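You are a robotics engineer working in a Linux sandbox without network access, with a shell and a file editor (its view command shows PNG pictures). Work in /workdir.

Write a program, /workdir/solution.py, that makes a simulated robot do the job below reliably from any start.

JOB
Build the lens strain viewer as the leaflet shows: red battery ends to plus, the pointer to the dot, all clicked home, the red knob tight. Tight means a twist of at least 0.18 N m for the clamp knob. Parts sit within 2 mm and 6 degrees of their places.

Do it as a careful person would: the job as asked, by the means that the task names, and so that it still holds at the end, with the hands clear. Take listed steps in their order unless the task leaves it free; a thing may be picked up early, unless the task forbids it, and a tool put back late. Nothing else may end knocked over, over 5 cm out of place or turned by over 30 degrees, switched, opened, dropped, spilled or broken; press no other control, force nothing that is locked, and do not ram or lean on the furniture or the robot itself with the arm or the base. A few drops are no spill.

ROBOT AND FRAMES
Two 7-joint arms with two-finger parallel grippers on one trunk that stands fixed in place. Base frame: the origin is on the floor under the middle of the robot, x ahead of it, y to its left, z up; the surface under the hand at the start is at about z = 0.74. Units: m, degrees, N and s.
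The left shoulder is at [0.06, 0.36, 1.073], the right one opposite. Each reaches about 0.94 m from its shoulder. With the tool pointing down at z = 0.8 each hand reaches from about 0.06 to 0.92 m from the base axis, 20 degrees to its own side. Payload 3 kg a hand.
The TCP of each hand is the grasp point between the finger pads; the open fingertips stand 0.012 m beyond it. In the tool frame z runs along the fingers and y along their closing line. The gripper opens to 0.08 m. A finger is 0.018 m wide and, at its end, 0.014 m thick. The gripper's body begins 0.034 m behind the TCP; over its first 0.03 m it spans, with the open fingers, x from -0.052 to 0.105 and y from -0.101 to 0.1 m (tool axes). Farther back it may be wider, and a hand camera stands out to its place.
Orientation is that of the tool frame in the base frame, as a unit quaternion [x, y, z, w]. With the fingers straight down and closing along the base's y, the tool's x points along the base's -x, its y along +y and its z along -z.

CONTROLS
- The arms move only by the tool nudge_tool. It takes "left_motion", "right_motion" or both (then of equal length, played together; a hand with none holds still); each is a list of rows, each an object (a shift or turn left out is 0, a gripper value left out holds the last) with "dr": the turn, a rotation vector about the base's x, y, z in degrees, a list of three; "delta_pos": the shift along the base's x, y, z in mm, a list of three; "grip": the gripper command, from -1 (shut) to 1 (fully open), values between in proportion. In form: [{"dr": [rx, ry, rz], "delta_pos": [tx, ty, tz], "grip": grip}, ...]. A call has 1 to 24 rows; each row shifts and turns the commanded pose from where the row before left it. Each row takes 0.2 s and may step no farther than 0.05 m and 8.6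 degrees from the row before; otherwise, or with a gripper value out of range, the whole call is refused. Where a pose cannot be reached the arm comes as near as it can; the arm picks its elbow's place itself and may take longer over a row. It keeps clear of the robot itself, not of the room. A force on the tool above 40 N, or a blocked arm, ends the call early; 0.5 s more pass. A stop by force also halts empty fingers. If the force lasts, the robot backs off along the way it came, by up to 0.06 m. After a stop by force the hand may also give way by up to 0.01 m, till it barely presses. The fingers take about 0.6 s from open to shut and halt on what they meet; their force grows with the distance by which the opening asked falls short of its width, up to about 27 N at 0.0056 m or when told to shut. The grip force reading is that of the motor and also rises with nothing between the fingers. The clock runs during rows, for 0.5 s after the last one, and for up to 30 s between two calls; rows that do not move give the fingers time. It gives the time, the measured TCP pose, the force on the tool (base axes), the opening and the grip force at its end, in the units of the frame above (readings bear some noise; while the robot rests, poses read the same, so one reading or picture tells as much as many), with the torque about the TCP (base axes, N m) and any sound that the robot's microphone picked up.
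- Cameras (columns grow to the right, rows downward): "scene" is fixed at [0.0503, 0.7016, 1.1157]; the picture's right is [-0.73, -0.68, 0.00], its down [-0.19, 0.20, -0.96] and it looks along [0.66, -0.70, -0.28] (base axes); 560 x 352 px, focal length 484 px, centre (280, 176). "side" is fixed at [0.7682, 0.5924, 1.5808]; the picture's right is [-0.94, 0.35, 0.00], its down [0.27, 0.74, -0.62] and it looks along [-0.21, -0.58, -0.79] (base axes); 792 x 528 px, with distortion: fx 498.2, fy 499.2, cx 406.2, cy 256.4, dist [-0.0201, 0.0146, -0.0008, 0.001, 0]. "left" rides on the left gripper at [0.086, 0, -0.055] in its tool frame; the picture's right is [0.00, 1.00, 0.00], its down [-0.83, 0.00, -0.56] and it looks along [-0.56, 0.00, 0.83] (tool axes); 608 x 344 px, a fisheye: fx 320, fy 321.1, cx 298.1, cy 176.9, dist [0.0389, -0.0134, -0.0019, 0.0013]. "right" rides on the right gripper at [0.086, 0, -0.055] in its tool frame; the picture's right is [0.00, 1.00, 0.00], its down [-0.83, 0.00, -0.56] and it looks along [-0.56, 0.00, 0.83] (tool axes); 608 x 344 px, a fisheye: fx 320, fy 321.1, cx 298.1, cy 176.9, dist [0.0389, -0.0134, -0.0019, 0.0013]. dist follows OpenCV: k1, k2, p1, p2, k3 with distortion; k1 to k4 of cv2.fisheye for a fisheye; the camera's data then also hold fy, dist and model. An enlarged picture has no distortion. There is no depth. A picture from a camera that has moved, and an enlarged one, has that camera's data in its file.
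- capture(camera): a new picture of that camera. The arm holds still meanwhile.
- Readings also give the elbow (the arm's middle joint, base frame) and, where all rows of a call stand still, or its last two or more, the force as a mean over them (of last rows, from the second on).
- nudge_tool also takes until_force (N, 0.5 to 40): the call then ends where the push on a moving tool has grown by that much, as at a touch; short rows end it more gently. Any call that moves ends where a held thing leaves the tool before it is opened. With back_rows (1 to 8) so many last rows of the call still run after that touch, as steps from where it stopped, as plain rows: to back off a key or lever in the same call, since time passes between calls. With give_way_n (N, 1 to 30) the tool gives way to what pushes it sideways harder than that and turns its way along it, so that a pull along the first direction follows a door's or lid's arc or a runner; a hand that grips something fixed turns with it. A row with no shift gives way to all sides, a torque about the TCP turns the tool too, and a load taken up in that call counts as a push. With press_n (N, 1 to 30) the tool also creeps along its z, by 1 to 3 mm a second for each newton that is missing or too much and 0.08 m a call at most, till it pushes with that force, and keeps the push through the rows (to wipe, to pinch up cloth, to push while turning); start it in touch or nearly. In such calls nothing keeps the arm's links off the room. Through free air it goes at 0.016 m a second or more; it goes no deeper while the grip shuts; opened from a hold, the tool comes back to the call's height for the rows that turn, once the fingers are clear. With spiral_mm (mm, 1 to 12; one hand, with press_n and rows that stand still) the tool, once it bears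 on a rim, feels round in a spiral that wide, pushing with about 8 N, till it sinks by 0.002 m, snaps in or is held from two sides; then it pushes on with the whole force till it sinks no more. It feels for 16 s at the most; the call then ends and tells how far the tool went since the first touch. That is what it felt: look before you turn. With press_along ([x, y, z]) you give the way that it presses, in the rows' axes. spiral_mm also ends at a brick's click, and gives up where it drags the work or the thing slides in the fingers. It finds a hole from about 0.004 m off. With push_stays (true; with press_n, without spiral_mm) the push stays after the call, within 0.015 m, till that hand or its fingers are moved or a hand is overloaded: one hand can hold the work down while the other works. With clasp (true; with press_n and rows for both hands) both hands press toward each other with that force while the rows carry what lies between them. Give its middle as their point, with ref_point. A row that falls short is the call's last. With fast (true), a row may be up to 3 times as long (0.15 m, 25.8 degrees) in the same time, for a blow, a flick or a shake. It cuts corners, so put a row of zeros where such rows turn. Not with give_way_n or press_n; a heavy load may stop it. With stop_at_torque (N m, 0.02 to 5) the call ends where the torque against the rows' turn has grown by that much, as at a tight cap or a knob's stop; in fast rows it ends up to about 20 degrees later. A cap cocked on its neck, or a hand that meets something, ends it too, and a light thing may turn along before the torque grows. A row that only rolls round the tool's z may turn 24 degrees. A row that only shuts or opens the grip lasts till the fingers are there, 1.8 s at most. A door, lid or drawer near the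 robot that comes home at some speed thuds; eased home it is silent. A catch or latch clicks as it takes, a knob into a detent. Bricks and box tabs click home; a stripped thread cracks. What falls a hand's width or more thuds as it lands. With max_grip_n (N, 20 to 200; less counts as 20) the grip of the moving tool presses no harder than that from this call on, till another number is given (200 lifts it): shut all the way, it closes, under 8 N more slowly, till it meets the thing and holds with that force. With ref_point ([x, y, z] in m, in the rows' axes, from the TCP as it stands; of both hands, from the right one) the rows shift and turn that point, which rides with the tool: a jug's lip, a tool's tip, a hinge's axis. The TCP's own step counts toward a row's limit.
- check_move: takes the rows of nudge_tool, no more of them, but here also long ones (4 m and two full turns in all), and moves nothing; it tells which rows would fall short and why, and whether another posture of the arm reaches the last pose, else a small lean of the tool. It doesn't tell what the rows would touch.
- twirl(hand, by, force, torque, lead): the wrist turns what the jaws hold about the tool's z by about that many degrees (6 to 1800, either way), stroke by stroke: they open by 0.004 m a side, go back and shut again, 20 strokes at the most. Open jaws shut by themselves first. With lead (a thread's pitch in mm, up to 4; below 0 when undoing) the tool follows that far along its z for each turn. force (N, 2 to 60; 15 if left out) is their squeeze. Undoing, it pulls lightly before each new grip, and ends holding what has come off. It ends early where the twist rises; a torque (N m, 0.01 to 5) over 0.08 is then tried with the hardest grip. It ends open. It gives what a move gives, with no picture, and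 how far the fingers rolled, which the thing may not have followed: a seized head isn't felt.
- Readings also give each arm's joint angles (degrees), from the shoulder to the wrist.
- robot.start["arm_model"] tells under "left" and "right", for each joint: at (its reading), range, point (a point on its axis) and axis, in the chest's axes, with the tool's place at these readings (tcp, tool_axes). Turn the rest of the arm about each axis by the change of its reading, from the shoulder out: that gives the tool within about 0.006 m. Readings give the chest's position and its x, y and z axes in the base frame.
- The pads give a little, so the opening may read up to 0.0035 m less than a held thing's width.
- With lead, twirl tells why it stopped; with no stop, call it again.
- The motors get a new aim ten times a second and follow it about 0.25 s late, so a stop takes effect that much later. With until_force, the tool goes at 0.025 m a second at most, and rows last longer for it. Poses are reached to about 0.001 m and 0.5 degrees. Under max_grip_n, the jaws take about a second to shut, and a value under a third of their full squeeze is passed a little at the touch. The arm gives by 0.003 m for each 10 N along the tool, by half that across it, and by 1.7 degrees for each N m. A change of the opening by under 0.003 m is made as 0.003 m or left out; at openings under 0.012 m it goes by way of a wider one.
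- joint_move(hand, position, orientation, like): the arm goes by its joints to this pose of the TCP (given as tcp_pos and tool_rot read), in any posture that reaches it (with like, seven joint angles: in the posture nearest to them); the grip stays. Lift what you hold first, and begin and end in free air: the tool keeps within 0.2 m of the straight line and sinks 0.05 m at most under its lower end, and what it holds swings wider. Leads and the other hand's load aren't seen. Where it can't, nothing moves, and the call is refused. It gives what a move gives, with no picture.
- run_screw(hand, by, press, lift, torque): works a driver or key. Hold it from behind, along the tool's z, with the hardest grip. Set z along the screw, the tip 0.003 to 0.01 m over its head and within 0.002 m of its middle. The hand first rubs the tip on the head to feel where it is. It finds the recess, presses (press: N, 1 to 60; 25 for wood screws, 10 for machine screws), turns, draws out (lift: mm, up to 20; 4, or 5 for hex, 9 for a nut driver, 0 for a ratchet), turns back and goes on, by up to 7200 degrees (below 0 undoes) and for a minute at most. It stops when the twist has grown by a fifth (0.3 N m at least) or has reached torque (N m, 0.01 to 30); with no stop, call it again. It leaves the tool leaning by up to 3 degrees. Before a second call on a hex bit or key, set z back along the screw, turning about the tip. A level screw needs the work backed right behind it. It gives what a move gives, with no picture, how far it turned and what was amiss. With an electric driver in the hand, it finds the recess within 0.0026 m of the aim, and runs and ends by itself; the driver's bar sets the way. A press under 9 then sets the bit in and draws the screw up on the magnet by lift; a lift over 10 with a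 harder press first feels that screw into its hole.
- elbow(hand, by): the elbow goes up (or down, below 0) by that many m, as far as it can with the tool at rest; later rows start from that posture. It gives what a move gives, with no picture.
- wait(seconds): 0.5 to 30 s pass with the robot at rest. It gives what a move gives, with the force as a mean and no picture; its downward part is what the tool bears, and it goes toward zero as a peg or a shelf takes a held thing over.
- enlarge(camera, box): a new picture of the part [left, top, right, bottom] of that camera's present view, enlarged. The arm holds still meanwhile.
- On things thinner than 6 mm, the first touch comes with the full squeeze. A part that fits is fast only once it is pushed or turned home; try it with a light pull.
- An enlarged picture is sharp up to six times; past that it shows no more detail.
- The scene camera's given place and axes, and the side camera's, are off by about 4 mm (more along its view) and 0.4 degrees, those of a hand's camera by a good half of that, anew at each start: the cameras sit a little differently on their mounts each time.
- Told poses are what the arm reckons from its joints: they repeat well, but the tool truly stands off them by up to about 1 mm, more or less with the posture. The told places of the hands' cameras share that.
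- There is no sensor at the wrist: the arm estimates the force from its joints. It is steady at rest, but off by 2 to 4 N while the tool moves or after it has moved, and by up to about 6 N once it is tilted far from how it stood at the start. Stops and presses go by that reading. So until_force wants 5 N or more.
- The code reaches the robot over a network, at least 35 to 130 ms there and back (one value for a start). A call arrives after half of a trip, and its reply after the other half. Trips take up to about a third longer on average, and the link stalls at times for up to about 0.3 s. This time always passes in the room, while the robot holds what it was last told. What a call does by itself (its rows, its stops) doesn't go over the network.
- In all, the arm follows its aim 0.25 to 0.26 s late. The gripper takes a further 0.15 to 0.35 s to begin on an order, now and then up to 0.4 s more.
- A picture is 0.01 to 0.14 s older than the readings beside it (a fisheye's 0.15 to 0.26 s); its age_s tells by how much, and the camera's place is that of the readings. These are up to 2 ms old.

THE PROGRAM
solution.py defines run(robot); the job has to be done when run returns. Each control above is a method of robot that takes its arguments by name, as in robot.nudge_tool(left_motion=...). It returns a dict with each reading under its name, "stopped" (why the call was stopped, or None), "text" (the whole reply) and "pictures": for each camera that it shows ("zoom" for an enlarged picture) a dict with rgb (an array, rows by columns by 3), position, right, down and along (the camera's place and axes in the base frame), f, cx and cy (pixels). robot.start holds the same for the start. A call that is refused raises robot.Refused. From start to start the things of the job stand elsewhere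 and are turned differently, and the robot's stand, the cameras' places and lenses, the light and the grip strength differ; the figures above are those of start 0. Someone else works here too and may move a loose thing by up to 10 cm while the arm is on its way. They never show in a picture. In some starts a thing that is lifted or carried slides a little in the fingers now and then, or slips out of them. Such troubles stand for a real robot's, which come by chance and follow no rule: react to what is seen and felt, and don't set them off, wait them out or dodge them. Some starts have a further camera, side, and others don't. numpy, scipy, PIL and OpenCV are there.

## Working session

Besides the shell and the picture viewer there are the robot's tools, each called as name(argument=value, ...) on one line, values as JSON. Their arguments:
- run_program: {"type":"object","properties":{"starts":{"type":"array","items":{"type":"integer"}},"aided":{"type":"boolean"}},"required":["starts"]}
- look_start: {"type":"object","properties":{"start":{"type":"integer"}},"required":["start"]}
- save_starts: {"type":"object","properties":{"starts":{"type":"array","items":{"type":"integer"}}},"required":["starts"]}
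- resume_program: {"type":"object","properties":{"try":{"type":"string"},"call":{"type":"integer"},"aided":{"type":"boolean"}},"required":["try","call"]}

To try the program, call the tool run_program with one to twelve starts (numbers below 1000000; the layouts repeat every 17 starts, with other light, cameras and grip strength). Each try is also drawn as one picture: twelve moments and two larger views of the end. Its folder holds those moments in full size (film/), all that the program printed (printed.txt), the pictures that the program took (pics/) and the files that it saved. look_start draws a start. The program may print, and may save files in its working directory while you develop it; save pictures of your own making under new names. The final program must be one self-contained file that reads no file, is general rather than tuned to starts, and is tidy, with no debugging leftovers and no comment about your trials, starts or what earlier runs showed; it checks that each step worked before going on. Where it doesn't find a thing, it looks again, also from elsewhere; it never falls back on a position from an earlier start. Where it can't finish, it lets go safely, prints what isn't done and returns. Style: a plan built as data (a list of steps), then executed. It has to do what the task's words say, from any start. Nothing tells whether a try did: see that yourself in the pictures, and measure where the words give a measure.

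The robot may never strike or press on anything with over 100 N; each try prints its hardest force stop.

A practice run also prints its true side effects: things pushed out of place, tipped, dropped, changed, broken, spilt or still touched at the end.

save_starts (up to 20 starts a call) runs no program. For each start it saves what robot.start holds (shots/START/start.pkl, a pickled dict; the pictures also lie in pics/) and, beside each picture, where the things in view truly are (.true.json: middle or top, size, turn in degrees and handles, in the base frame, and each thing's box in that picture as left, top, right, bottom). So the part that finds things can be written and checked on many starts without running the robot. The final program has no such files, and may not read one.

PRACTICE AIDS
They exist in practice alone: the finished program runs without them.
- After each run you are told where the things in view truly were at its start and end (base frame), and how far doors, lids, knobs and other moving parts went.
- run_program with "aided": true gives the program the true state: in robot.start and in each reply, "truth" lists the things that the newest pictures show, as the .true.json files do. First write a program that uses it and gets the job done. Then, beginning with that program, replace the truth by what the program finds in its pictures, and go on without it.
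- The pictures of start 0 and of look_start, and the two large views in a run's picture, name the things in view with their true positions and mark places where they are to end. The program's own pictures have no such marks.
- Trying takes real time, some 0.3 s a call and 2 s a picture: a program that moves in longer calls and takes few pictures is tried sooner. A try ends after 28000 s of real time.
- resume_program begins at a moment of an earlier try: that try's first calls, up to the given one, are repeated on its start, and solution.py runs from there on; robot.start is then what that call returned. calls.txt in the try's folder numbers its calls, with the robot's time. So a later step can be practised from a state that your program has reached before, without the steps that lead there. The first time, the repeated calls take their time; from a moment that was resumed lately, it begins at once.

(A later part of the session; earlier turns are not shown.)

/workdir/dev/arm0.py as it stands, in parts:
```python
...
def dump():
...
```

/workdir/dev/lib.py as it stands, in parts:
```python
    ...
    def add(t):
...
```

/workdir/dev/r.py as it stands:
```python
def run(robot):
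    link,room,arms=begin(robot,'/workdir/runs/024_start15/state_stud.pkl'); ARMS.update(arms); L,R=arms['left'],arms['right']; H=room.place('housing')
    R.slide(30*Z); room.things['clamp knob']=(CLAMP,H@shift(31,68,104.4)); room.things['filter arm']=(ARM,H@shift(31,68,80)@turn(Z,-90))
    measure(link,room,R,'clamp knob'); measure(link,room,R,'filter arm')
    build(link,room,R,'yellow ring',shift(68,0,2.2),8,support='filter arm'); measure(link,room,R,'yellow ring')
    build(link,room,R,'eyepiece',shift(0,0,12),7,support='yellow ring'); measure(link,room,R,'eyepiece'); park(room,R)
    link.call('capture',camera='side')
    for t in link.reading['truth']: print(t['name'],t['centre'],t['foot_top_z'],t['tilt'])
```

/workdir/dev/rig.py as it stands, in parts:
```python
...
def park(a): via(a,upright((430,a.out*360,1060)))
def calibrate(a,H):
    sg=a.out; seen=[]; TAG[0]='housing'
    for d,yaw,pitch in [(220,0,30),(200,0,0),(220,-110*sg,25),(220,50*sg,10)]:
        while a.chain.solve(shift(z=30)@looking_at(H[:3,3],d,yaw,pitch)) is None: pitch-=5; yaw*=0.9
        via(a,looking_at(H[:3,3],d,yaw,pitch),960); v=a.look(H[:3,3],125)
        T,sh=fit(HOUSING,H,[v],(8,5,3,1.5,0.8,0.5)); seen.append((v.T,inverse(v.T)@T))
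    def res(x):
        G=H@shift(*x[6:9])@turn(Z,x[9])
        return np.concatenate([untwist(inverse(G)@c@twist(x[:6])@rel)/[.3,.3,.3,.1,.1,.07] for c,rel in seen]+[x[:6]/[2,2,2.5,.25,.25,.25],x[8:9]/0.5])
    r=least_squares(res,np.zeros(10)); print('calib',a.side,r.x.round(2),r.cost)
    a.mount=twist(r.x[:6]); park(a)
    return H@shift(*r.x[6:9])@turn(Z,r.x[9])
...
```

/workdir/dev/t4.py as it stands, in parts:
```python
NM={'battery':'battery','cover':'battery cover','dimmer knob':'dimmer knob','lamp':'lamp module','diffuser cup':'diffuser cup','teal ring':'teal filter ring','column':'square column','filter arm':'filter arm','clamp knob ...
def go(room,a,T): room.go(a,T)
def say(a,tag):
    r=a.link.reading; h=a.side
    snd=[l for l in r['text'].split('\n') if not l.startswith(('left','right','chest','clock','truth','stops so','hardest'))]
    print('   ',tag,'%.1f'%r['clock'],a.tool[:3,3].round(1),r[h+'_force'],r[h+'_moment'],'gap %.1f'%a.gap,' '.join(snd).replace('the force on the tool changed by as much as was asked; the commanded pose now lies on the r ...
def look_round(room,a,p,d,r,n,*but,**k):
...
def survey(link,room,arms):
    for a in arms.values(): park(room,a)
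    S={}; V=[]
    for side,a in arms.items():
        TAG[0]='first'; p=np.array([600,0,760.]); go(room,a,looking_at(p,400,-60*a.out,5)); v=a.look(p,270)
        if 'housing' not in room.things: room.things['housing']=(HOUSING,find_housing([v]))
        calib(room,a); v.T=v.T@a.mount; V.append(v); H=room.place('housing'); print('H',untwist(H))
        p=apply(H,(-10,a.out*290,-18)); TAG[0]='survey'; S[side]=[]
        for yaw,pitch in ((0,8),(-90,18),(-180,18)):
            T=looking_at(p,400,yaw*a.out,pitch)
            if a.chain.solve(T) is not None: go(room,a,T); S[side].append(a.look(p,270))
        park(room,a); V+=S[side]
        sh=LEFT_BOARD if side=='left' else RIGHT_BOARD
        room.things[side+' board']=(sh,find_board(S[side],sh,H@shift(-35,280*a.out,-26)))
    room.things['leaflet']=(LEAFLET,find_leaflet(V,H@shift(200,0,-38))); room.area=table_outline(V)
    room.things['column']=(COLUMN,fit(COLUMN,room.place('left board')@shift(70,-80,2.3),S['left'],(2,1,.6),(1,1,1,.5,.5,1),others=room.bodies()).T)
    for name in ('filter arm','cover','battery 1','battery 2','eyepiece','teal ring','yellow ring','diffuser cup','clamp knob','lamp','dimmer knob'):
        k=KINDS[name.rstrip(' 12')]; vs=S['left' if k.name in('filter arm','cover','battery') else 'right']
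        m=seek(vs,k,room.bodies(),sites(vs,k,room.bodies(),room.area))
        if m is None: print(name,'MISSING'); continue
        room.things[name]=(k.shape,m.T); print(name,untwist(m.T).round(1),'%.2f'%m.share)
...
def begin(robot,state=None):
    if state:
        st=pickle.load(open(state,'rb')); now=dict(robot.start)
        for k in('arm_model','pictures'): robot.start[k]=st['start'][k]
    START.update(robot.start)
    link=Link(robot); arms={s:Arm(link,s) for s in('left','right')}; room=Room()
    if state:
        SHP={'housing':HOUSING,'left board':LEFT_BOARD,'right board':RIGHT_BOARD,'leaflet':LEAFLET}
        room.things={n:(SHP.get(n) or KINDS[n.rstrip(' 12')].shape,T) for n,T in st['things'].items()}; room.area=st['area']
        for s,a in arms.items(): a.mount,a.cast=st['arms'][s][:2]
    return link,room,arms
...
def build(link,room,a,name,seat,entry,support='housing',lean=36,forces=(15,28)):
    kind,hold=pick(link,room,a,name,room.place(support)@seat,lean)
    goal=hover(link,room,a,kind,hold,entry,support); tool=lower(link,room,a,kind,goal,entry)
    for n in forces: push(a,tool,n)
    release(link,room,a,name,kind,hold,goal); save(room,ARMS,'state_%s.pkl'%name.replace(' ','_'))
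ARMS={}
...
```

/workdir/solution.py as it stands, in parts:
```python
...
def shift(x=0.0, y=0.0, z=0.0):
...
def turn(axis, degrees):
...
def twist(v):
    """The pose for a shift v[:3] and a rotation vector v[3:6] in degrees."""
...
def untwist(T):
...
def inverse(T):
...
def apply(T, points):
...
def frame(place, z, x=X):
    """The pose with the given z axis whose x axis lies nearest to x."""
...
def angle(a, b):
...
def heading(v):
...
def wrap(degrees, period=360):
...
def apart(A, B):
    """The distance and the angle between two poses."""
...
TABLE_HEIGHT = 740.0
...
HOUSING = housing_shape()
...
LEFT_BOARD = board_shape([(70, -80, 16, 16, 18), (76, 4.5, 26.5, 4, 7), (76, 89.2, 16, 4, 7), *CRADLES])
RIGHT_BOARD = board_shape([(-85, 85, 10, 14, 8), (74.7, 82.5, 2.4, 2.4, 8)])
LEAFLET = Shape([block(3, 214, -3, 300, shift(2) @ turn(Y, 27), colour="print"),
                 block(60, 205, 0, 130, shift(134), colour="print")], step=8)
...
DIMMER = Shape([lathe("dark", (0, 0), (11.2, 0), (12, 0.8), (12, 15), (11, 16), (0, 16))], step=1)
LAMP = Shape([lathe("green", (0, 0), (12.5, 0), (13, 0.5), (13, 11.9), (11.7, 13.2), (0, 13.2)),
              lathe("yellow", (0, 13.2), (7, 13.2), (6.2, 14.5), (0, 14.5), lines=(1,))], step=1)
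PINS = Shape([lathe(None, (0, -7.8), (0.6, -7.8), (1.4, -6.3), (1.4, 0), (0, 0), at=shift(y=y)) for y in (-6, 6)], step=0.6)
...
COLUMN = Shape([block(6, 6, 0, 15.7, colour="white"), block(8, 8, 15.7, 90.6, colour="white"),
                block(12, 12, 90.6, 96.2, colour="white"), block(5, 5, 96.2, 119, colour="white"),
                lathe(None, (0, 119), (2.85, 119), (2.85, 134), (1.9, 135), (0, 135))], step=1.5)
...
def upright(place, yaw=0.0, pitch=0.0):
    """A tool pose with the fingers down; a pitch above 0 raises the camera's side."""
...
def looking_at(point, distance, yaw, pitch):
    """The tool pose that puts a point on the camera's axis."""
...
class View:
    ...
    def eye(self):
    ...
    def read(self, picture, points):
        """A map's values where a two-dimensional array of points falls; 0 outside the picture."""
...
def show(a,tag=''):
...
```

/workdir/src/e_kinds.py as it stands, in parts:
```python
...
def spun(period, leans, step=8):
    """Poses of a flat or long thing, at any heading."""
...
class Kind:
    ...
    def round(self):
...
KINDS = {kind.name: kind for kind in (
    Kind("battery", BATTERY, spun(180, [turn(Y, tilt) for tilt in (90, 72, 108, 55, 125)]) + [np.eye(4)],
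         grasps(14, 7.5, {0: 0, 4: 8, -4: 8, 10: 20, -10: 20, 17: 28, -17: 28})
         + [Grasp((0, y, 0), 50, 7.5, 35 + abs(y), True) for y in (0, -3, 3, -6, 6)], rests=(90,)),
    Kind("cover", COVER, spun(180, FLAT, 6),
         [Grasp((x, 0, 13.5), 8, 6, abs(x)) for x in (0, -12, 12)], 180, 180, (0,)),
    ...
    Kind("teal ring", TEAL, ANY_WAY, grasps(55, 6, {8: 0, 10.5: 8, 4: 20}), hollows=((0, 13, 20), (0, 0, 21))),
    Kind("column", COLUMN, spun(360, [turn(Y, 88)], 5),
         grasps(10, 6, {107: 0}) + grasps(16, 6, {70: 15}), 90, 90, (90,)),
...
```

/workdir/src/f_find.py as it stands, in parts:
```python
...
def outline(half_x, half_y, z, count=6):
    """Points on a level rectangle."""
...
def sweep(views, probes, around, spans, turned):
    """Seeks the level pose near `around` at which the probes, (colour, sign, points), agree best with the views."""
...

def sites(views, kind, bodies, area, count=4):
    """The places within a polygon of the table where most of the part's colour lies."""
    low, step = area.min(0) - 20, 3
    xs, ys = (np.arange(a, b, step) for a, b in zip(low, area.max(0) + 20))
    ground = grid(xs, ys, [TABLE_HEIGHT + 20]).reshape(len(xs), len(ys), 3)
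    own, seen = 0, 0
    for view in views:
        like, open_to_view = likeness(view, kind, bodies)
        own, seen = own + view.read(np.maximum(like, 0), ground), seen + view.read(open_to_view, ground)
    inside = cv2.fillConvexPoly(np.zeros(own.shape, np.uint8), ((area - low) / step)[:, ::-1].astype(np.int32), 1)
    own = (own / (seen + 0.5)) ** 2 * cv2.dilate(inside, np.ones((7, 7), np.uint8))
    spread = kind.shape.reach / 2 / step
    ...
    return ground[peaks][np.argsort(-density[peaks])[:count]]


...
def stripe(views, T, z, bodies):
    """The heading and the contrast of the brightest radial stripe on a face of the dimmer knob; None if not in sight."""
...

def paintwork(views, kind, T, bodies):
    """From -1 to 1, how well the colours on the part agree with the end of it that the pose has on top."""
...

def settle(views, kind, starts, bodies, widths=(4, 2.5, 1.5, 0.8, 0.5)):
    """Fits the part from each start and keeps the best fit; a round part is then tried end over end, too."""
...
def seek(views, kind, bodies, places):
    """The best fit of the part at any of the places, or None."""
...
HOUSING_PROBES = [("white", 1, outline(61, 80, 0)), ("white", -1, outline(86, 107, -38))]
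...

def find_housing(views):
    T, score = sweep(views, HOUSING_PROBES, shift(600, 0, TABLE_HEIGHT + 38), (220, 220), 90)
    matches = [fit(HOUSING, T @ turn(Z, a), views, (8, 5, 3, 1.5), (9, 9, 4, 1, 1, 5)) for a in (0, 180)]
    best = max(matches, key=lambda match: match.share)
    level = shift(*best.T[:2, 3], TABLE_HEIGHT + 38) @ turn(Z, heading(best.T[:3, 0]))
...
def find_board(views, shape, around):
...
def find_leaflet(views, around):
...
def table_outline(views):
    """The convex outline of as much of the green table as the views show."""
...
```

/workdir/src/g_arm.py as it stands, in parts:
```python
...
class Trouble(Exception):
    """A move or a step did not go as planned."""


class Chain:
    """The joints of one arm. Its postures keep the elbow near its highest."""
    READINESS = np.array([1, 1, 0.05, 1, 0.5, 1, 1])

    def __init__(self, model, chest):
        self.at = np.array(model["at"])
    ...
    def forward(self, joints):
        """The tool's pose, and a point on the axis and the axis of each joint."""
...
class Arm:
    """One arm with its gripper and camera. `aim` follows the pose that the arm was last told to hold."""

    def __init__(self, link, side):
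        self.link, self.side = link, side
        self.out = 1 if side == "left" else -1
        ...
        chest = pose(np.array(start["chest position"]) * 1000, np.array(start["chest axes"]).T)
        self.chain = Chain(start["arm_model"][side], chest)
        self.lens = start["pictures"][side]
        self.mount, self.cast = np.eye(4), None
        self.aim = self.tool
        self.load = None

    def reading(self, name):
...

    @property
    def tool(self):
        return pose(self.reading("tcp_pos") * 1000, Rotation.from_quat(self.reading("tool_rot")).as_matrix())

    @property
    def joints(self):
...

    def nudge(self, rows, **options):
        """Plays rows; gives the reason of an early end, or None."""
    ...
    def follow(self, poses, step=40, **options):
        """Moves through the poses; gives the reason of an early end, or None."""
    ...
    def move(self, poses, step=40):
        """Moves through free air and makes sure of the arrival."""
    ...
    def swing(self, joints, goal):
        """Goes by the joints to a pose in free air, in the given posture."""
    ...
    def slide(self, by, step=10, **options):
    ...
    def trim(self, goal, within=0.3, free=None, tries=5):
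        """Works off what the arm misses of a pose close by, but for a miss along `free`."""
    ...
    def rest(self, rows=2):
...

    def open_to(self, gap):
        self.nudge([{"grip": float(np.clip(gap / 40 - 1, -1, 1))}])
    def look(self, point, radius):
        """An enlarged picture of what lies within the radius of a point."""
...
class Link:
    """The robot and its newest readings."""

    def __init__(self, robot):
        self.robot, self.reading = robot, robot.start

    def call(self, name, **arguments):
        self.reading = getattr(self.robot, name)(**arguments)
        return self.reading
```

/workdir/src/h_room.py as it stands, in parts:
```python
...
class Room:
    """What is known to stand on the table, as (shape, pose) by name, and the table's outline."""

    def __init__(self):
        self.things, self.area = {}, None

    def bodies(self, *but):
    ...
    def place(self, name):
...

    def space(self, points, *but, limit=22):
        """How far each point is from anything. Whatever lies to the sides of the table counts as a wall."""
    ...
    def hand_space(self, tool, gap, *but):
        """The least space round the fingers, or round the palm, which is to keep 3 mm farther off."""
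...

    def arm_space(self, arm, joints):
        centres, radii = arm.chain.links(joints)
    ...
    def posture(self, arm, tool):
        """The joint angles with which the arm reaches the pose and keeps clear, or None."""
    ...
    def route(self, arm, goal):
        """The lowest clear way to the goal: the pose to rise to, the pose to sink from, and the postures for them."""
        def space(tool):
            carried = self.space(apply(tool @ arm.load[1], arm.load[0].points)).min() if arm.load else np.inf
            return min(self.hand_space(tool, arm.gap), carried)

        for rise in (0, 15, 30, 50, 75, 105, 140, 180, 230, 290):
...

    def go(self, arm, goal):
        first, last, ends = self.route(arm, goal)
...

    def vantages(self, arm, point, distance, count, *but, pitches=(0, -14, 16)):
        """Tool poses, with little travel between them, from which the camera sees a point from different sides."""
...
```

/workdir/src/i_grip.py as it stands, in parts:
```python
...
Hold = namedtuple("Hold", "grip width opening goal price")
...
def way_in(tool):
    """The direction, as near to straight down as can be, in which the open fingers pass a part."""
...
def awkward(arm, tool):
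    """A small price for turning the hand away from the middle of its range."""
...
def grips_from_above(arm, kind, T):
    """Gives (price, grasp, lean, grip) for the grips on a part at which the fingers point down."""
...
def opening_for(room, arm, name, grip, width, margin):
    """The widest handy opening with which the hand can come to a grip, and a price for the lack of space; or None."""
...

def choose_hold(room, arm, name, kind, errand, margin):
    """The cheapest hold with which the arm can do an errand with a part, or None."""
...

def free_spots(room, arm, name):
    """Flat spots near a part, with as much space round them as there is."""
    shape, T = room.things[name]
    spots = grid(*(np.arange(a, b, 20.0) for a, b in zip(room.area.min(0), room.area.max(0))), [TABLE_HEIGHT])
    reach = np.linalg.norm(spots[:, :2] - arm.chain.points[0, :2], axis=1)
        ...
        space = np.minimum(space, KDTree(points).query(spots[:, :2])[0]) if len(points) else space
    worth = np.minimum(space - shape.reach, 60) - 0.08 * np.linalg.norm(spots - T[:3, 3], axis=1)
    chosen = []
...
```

View /workdir/pics/leaf.png

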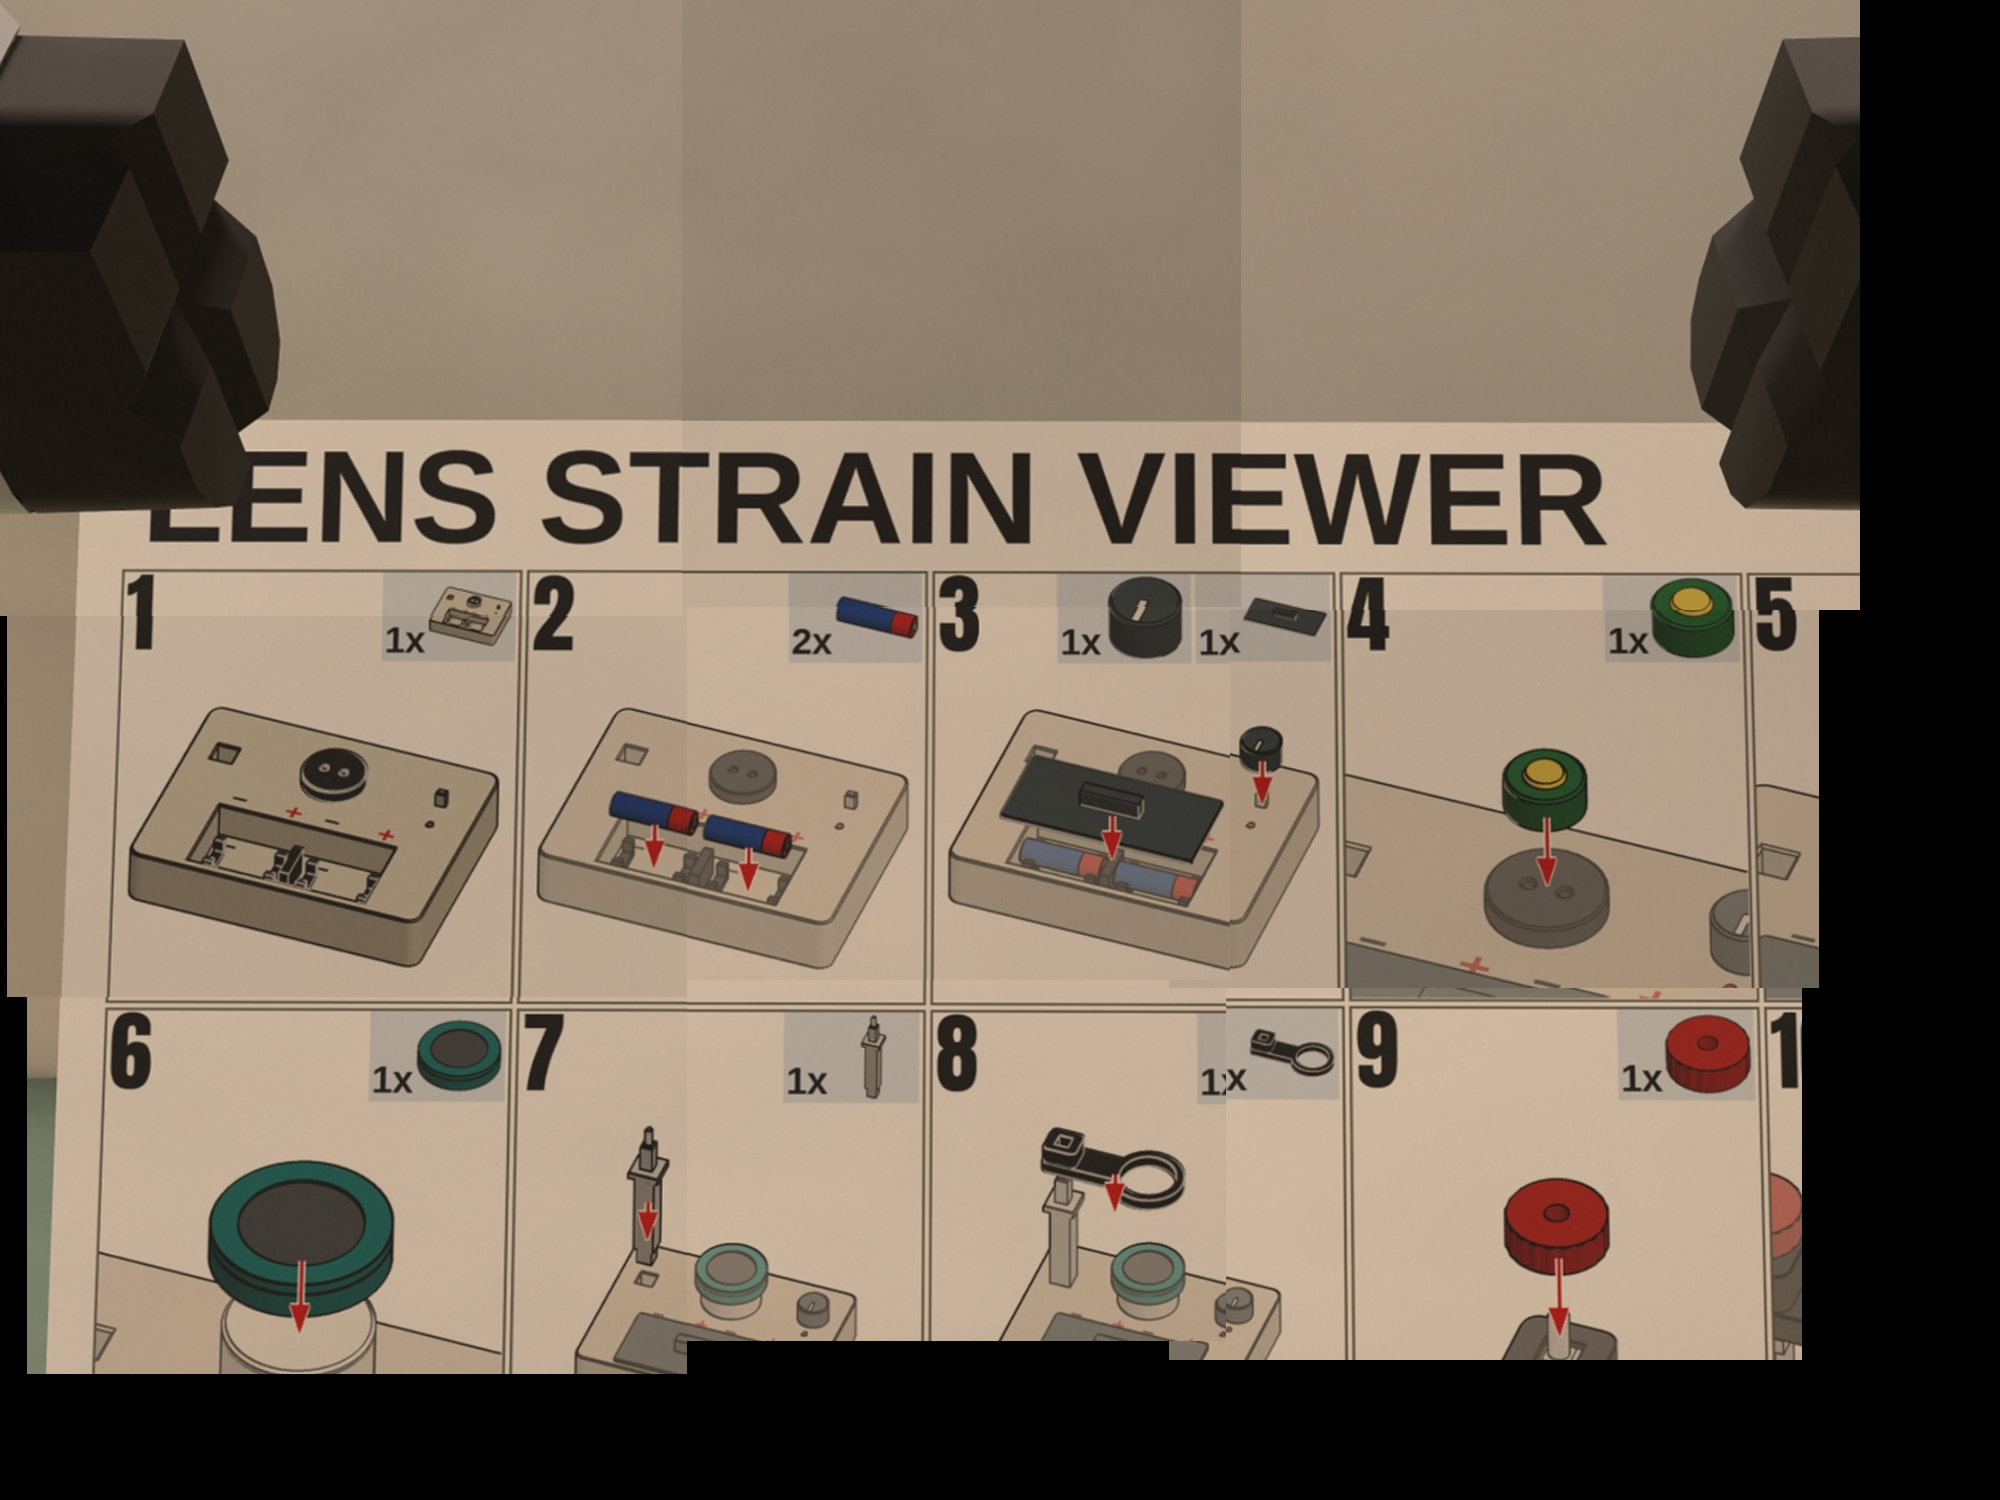

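```bash
cd /workdir && cp -r src /tmp/src_before_job && python - <<'E'
def sub(p,a,b,n=1):
    s=open(p).read(); assert s.count(a)>=1,(p,a); open(p,'w').write(s.replace(a,b))
# ---- kinds
sub('src/e_kinds.py','''spun(360, [turn(Y, 88)], 5),''','''spun(90, [np.eye(4)]) + spun(360, [turn(Y, 88)], 5),''')
open('src/e_kinds.py','a').write('''

def kind_of(name):
    return KINDS[name.rstrip(" 12")]
''')
# ---- finding
sub('src/f_find.py','''def sites(views, kind, bodies, area, count=4):
    """The places within a polygon of the table where most of the part's colour lies."""''','''def sites(views, kind, bodies, area, height, count=4):
    """The places at a height over a polygon of the table where most of the part's colour lies."""''')
sub('src/f_find.py','[TABLE_HEIGHT + 20]).reshape','[TABLE_HEIGHT + height]).reshape')
sub('src/f_find.py','''def paintwork(''','''def keyed(views, kind, T, bodies):
    """The pose turned about its z so that the pointer or the pins lie as the views show; None if they don't show."""
    if kind.shape is DIMMER:
        found = stripe(views, T, 16, bodies)
        return T @ turn(Z, found[0]) if found and found[1] > 0.1 else None
    if kind.shape is LAMP:
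        best = max((fit(PINS, T @ turn(Z, a), views, (1.2, 0.6, 0.4), (0.3, 0.3, 0.3, 0.5, 0.5, 10), T, [(LAMP, T), *bodies])
                    for a in range(0, 180, 15)), key=lambda match: match.surplus)
        return T @ turn(Z, heading((inverse(T) @ best.T)[:3, 0])) if best.surplus > 10 else None
    return T


def paintwork(''')
sub('src/f_find.py','''def find_housing(views):
    T, score = sweep(views, HOUSING_PROBES, shift(600, 0, TABLE_HEIGHT + 38), (220, 220), 90)
    matches = [fit(HOUSING, T @ turn(Z, a), views, (8, 5, 3, 1.5), (9, 9, 4, 1, 1, 5)) for a in (0, 180)]
''','''def find_housing(views, riders):
    """The housing's pose, or None. The riders are the bodies built onto it, in its frame."""
    T, score = sweep(views, HOUSING_PROBES, shift(600, 0, TABLE_HEIGHT + 38), (260, 260), 90)
    matches = [fit(HOUSING, start, views, (8, 5, 3, 1.5), (9, 9, 4, 1, 1, 5), others=[(s, start @ at) for s, at in riders])
               for start in (T, T @ turn(Z, 180))]
''')
# ---- arm
sub('src/g_arm.py','''        self.aim = self.tool
        self.load = None
''','''        self.aim = self.tool
        self.load = None
''')
sub('src/g_arm.py','''    """One arm with its gripper and camera. `aim` follows the pose that the arm was last told to hold."""''',
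'''    """One arm with its gripper and camera.

    `aim` follows the pose that the arm was last told to hold, `mount` is how far the camera sits off its told place.
    """''')
sub('src/g_arm.py','''class Chain:''','''Load = namedtuple("Load", "name shape T width")  # a held part, its pose in the tool frame, its width between the fingers


class Chain:''')
sub('src/g_arm.py','''    """The robot and its newest readings."""

    def __init__(self, robot):
        self.robot, self.reading = robot, robot.start

    def call(self, name, **arguments):
        self.reading = getattr(self.robot, name)(**arguments)
        return self.reading''','''    """The robot, its newest readings and the number of clicks that it has heard."""

    def __init__(self, robot):
        self.robot, self.reading, self.clicks = robot, robot.start, 0

    def call(self, name, **arguments):
        try:
            self.reading = getattr(self.robot, name)(**arguments)
        except self.robot.Refused as refusal:
            raise Trouble(f"{name} was refused: {refusal}") from None
        self.clicks += any(word in str(self.reading.get("heard")) for word in ("snap", "click"))
        return self.reading''')
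sub('src/g_arm.py','''    def open_to(self, gap):''','''    def feel(self, by, force=7, step=2):
        """Slides till the push grows by that force; tells whether it did."""
        stop = self.slide(by, step, until_force=force)
        if self.load and not self.holds:
            raise Trouble(f"the {self.load.name} slipped out of the fingers")
        return stop is not None

    def open_to(self, gap):''')
sub('src/g_arm.py','''    def nudge(self, rows''','''    @property
    def holds(self):
        return self.load is not None and self.gap > self.load.width / 2

    def nudge(self, rows''')
# ---- room
sub('src/h_room.py','''        self.things, self.area = {}, None
''','''        self.things, self.area, self.built = {}, None, []
''')
sub('src/h_room.py','''    """What is known to stand on the table, as (shape, pose) by name, and the table's outline."""''','''    """What is known to stand on the table, as (shape, pose) by name, the table's outline and the parts built in."""''')
sub('src/h_room.py','''    def space(self, points''','''    def middle(self, name):
        return apply(self.place(name), self.things[name][0].middle)

    def riders(self):
        """The built parts as bodies in the housing's frame."""
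        return [(self.things[name][0], inverse(self.place("housing")) @ self.place(name)) for name in self.built]

    def put_housing(self, T):
        self.things.update({name: (shape, T @ at) for name, (shape, at) in zip(self.built, self.riders())})
        self.things["housing"] = (HOUSING, T)

    def space(self, points''')
sub('src/h_room.py','''            carried = self.space(apply(tool @ arm.load[1], arm.load[0].points)).min() if arm.load else np.inf
            return min(self.hand_space(tool, arm.gap), carried)
''','''            return min(self.hand_space(tool, arm.gap), self.load_space(arm, tool))
''')
sub('src/h_room.py','''    def arm_space(self''','''    def load_space(self, arm, tool):
        return self.space(apply(tool @ arm.load.T, arm.load.shape.points)).min() if arm.load else np.inf

    def arm_space(self''')
s=open('src/h_room.py').read(); a=s.index('    def go(self'); b=s.index('    def vantages('); open('src/h_room.py','w').write(s[:a]+s[b:])
# ---- grips
s=open('src/i_grip.py').read()
a=s.index('def choose_hold('); b=s.index('def free_spots(')
s=s[:a]+'''def choose_hold(room, name, errand, margin):
    """The cheapest hold with which an errand can be done with a part, or None."""
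    options = [(price + errand.price(grasp, lean), grasp, grip)
               for price, grasp, lean, grip in grips_from_above(errand.arm, errand.kind, room.place(name))]
    best = Hold(None, None, None, None, np.inf)
    for price, grasp, grip in sorted(options, key=lambda option: option[0]):
        if price >= best.price:
            break
        opening, tight = opening_for(room, errand.arm, name, grip, grasp.width, margin) or (None, np.inf)
        more, goal = errand.goal(grip, grasp.width, margin, best.price - price - tight)
        if goal is not None:
            best = Hold(grip, grasp.width, opening, goal, price + tight + more)
    return best if best.price < np.inf else None


class Errand:
    """What an arm is to do with a part. It puts a price on each grasp, and on each pose at which the part may end."""
    margin = 1.0

    def __init__(self, room, arm, name):
        self.room, self.arm, self.name, self.kind = room, arm, name, kind_of(name)
        self.known = {}

    def fits(self, tool, width, margin):
        """Whether the arm can come down to this pose and let go there."""
        key = (tool.round(1) + 0.0).tobytes(), margin
        if key not in self.known:
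            self.known[key] = self.room.hand_space(tool, width + 5, self.name) > min(margin, self.margin) \\
                and all(self.room.posture(self.arm, shift(z=up) @ tool) is not None for up in (0, 70))
        return self.known[key]

    def goal(self, grip, width, margin, budget=np.inf):
        """The price and the pose of the cheapest end that the hand can reach with this grip."""
        for price, T in sorted(self.goals(grip), key=lambda goal: goal[0]) if budget > 0 else ():
            if price < budget and self.fits(T @ grip, width, margin):
                return price, T
        return np.inf, None


class Building(Errand):
    """The errand of taking a part to its seat, with the tool leaning by so much at most."""
    margin = 0.3

    def __init__(self, room, arm, name, seat, lean):
        super().__init__(room, arm, name)
        self.seat, self.lean = seat, lean

    def price(self, grasp, lean):
        tilt = angle(self.seat[:3, 2], Z)
        lean = min(abs(wrap(lean - tilt)), abs(wrap(lean + tilt)))
        return 0.8 * lean if grasp.price < 20 and lean < self.lean + 1 else np.inf

    def goals(self, grip):
        seat = self.seat if self.kind.period else self.seat @ turn(Z, -heading(grip[:3, 1]))
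        for a in np.arange(0, 360, self.kind.period or 15):
            tool = seat @ turn(Z, a) @ grip
            if abs(tool[2, 1]) < 0.02 and tool[2, 2] < -0.5:
                yield awkward(self.arm, tool), seat @ turn(Z, a)


class Moving(Errand):
    """The errand of setting a part down on a free spot near a point, so that it can be taken better from there."""

    def __init__(self, room, arm, name, near):
        super().__init__(room, arm, name)
        self.spots = free_spots(room, arm, name, near)

    def pitches(self, lean):
        """Gives (price, pitch) for the tool at which the part comes down on, or nearly on, a side that it rests on."""
        return [(70 * rank + 2 * abs(off), pitch) for rank, tilt in enumerate(self.kind.rests) for off in range(-18, 19, 6)
                for pitch in {wrap(lean + tilt + off), wrap(lean - tilt + off)} if -55 < pitch < 43]

    def price(self, grasp, lean):
        return min(self.pitches(lean), default=[np.inf])[0]

    def goals(self, grip):
        lean = 90 if abs(grip[2, 1]) > 0.7 else round(heading((-grip[2, 2], grip[2, 0])))
        for (price, pitch), yaw in product(self.pitches(lean), range(0, 360, 45)):
            T = upright((0, 0, 0), yaw, pitch) @ inverse(grip)
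            low = np.r_[apply(T, self.kind.shape.middle)[:2], apply(T, self.kind.shape.points)[:, 2].min()]
            for rank, spot in enumerate(self.spots):
                yield price - self.price(None, lean) + 3 * rank + awkward(self.arm, T @ grip), shift(*spot - low) @ T


'''+s[b:]
s=s.replace('''def free_spots(room, arm, name):
    """Flat spots near a part, with as much space round them as there is."""
    shape, T = room.things[name]
''','''def free_spots(room, arm, name, near):
    """Flat spots for a part near a point, with as much space round them as there is."""
    shape = kind_of(name).shape
''').replace("np.linalg.norm(spots - T[:3, 3], axis=1)","np.linalg.norm(spots - near, axis=1)")
open('src/i_grip.py','w').write(s)
E
cat > src/j_scout.py <<'E'


# ---------------------------------------------------------------- looking round

# Big parts come first, so that a small one of the same colour is not taken for a piece of them.
SEARCH_ORDER = ("column", "filter arm", "cover", "battery 1", "battery 2", "eyepiece", "teal ring", "yellow ring",
                "diffuser cup", "clamp knob", "lamp", "dimmer knob")


class Scout:
    """Moves the arms, one at a time, and keeps the record of the room up to date with their cameras."""

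    def __init__(self, robot):
        self.link, self.room = Link(robot), Room()
        self.arms = [Arm(self.link, side) for side in ("left", "right")]
        self.parked, self.calibrated = set(), set()
        self.last_seen = {}

    def travel(self, arm, goal):
        first, last, ends = self.room.route(arm, goal)
        if first[2, 3] > arm.aim[2, 3]:
            arm.move([first], 25)
        stages = int(np.abs(ends[1] - ends[0])[:6].max() / 60) + 1
        for joints in np.linspace(*ends, stages + 1)[1:-1]:
            arm.swing(joints, arm.chain.forward(joints)[0])
        arm.swing(ends[1], last)
        if last[2, 3] > goal[2, 3]:
            arm.move([goal], 25)
        arm.rest(1)

    def park(self, *but):
        for arm in self.arms:
            if arm not in but and arm not in self.parked:
                self.travel(arm, upright((450, 380 * arm.out, 1200)))
                self.parked.add(arm)

    def go(self, arm, goal):
        self.park(arm)
        self.parked.discard(arm)
        self.travel(arm, goal)

    def arms_for(self, point):
        """The arms, first the one on whose side of the housing the point lies."""
        return self.arms if point[1] > self.room.place("housing")[1, 3] else self.arms[::-1]

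    def look_round(self, arm, point, distance, radius, count, *but, **options):
        """Gives views of a point from different sides, one after the other."""
        for tool in self.room.vantages(arm, point, distance, count, *but, **options):
            self.go(arm, tool)
            yield arm.look(point, radius)

    def look_from_above(self, arm, point, yaw, pitch):
        """A wide view of the table round a point, or None if the arm can't get there."""
        tool = looking_at(point, 400, yaw * arm.out, pitch)
        if self.room.posture(arm, tool) is None or self.room.hand_space(tool, 80) < 13:
            return None
        self.go(arm, tool)
        return arm.look(point, 270)

    def fit_housing(self, views, hiding=()):
        """Moves the housing's record onto views that show it about where it was; tells whether they do."""
        match = fit(HOUSING, self.room.place("housing"), views, (6, 3, 1.5, 0.8, 0.4), (5, 5, 0.05, 0.01, 0.01, 3),
                    others=[*self.room.bodies("housing"), *hiding])
        if match.share > 0.55:
            self.room.put_housing(match.T)
        return match.share > 0.55

    def calibrate(self, arm, views):
        """Works out how the camera sits on its mount, and the housing's pose, from views of the housing."""
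        housing = self.room.place("housing")
        matches = [fit(HOUSING, housing, [view], (8, 5, 3, 1.5, 0.8, 0.5)) for view in views]
        if len(views) < 3 or min(match.share for match in matches) < 0.5:
            return False

        def placed(x):
            return housing @ shift(*x[6:9]) @ turn(Z, x[9])

        def misses(x):
            each = [untwist(inverse(placed(x)) @ view.T @ twist(x[:6]) @ inverse(view.T) @ match.T)
                    for view, match in zip(views, matches)]
            return np.r_[(each / np.array([0.3, 0.3, 0.3, 0.1, 0.1, 0.07])).ravel(),
                         x[:6] / [2, 2, 2.5, 0.25, 0.25, 0.25], x[8] / 0.5]

        x = least_squares(misses, np.zeros(10)).x
        arm.mount = twist(x[:6])
        self.calibrated.add(arm)
        self.room.put_housing(placed(x))
        return True

    def seek_housing(self, arm):
        """Finds the housing anew, from afar and then from close by; gives the wide view."""
        for x, yaw in ((600, -60), (540, -100), (660, -30), (600, -140)):
            view = self.look_from_above(arm, np.array([x, 0, TABLE_HEIGHT + 20]), yaw, 5)
            T = view and find_housing([view], self.room.riders())
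            if T is None:
                continue
            self.room.put_housing(T)
            if arm in self.calibrated:
                if self.fit_housing(list(self.look_round(arm, T[:3, 3], 230, 125, 2, "housing"))):
                    return view
            elif self.calibrate(arm, list(self.look_round(arm, T[:3, 3], 210, 125, 4, "housing"))):
                view.T = view.T @ arm.mount
                return view
        raise Trouble("the housing is not in sight")

    def survey(self, turned=0):
        """Looks over the whole table and records anew all that is loose."""
        room, views = self.room, []
        for arm, board, shape in zip(self.arms, ("left board", "right board"), (LEFT_BOARD, RIGHT_BOARD)):
            views.append(self.seek_housing(arm))
            side = shift(*room.place("housing")[:3, 3] + (-10, 290 * arm.out, -18))
            wide = [self.look_from_above(arm, side[:3, 3], yaw + turned, pitch) for yaw, pitch in ((0, 8), (-90, 18), (-180, 18))]
            wide = [view for view in wide if view]
            T = find_board(wide, shape, room.place(board) if board in room.things else shift(-25, 0, -8) @ side)
            if T is not None:
                room.things[board] = (shape, T)
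            views += wide
        if "leaflet" not in room.things:
            T = find_leaflet(views, room.place("housing") @ shift(200, 0, -38))
            room.things.update({} if T is None else {"leaflet": (LEAFLET, T)})
            room.area = table_outline(views)
        loose = [name for name in SEARCH_ORDER if name not in room.built]
        for name in loose:
            room.things.pop(name, None)
        for heights in ([20], [48, 75]):
            for name in loose:
                if name not in room.things:
                    self.spot(name, views, heights)

    def spot(self, name, views, heights):
        """Seeks a part in wide views, with its middle at about these heights over the table, and records it."""
        room, kind = self.room, kind_of(name)
        match = None
        if kind.shape is COLUMN and "left board" in room.things:
            held = room.place("left board") @ shift(70, -80, 2.3)
            match = fit(COLUMN, held, views, (2, 1, 0.6), (1, 1, 1, 0.5, 0.5, 1), others=room.bodies())
        for height in heights:
            if match is None or match.share < 0.45:
                match = seek(views, kind, room.bodies(), sites(views, kind, room.bodies(), room.area, height))
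        if match:
            room.things[name] = (kind.shape, match.T)

    def look_about(self, name):
        """Seeks a part round the place where it was last seen."""
        if name in self.last_seen:
            point = np.r_[self.last_seen[name][:2], TABLE_HEIGHT + 20]
            views = list(self.look_round(self.arms_for(point)[0], point, 310, 170, 3, pitches=(14, 0, 26)))
            self.spot(name, views, [20, 48, 75])

    def inspect(self, name):
        """Fits a loose part from close by; gives the views, or None if it is not where the record has it."""
        room, kind = self.room, kind_of(name)
        point, views, bodies = room.middle(name), [], room.bodies(name)
        upright_lamp = kind.shape is LAMP and room.place(name)[2, 2] > 0.5
        self.last_seen[name] = point
        for arm in self.arms_for(point):
            for view in self.look_round(arm, point, 150 + 1.2 * kind.shape.reach, kind.shape.reach + 25, 4 - len(views),
                                        name, pitches=(-28, -20, -10, 0) if upright_lamp else (0, -14, 16)):
                views.append(view)
                if len(views) < 2:
                    continue
                match = settle(views, kind, [room.place(name)], bodies)
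                if match.share < 0.8:
                    match = max(match, seek(views, kind, bodies, [point]) or match, key=lambda m: m.surplus)
                if match.share < 0.4:
                    del room.things[name]
                    return None
                T = keyed(views, kind, match.T, bodies) if match.T[2, 2] > 0.4 else match.T
                room.things[name] = (kind.shape, match.T if T is None else T)
                if T is not None and match.share > (0.75, 0.65, 0.5)[len(views) - 2]:
                    return views
        del room.things[name]
        return None

    def locate(self, name):
        """Makes sure of a loose part's pose, with ever wider searches; gives close views of it."""
        for search in (lambda: None, lambda: self.look_about(name), self.survey, lambda: self.survey(-40)):
            search()
            views = name in self.room.things and self.inspect(name)
            if views:
                return views
        raise Lost(f"the {name} is nowhere in sight")
E
python - <<'E'
p='/workdir/src/g_arm.py'; s=open(p).read()
s=s.replace('''    """A move or a step did not go as planned."""
''','''    """A move or a step did not go as planned."""


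class Lost(Trouble):
    """A trouble against which another attempt won't help."""
''')
open(p,'w').write(s)
E
cat > src/k_build.py <<'E'


# ---------------------------------------------------------------- handling the parts

class Builder(Scout):
    """Carries out the steps of the plan."""

    def __init__(self, robot):
        super().__init__(robot)
        self.fast = set()

    def seat(self, step):
        return self.room.place("housing") @ step.seat

    def build(self, step):
        """Does a step, and starts it again after a trouble; tells whether it is done."""
        for _ in range(7):
            try:
                if self.room.area is None:
                    self.survey()
                arm, hold = self.fetch(step)
                self.insert(arm, step, inverse(self.seat(step)) @ hold.goal)
                return True
            except Trouble as trouble:
                print(f"{step.part}: {trouble}")
                self.free_hands()
                if isinstance(trouble, Lost):
                    break
        return False

    def free_hands(self):
        """Lifts the hands clear and sets down what they hold."""
        for arm in self.arms:
            try:
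                if arm.load and not arm.holds:
                    self.last_seen[arm.load.name], arm.load = arm.tool[:3, 3], None
                if arm not in self.parked:
                    arm.aim = arm.tool
                    arm.feel(35 * Z, 15, 5)
                if arm.load:
                    errand = Moving(self.room, arm, arm.load.name, arm.tool[:3, 3])
                    goal = errand.goal(inverse(arm.load.T), arm.load.width, -1)[1]
                    if goal is None:
                        raise Trouble("there is no free spot")
                    self.set_down(arm, goal)
            except Trouble as trouble:
                print(f"while freeing the {arm.side} hand: {trouble}")

    # ---- taking a part

    def fetch(self, step):
        """Takes a part with a grip that can build it in. Where it lies badly, it is first set down better."""
        for moves in range(5):
            if any(arm.load for arm in self.arms):
                raise Trouble("a hand is not free")
            views = self.locate(step.part)
            errand, hold = self.choose(step, moves)
            self.pick(errand.arm, errand.name, hold, views)
            if isinstance(errand, Building):
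                return errand.arm, hold
            self.set_down(errand.arm, hold.goal)
        raise Trouble("it does not come to lie so that it can be built in")

    def choose(self, step, moves):
        """The errand to do next with a part, and the hold for it."""
        room, name, seat = self.room, step.part, self.seat(step)
        leans = (0, 0) if step.finish == "screw" else (24 if moves < 3 else 48, 48)
        for margin, arm in product((1, -1), self.arms_for(room.middle(name))):
            for errand in (Building(room, arm, name, seat, leans[0]), Moving(room, arm, name, room.middle(name)),
                           Building(room, arm, name, seat, leans[1])):
                hold = choose_hold(room, name, errand, margin)
                if hold:
                    return errand, hold
        raise Lost("no hand can get at it")

    def pick(self, arm, name, hold, views):
        room = self.room
        shape, T = room.things[name]
        way = way_in(T @ hold.grip)
        arm.open_to(hold.opening)
        self.go(arm, shift(*-40 * way) @ T @ hold.grip)
        view = arm.look(room.middle(name), shape.reach + 12)
        check, match = (fit(shape, T, each, (1.5, 0.8, 0.4), (2, 2, 2, 3, 3, 3), others=room.bodies(name))
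                        for each in ([view], [view, *views]))
        if check.share < 0.45:
            raise Trouble("it is no longer where it was")
        tool = match.T @ hold.grip
        arm.move([shift(*-22 * way) @ tool], 10)
        arm.trim(shift(*-22 * way) @ tool, 0.4)
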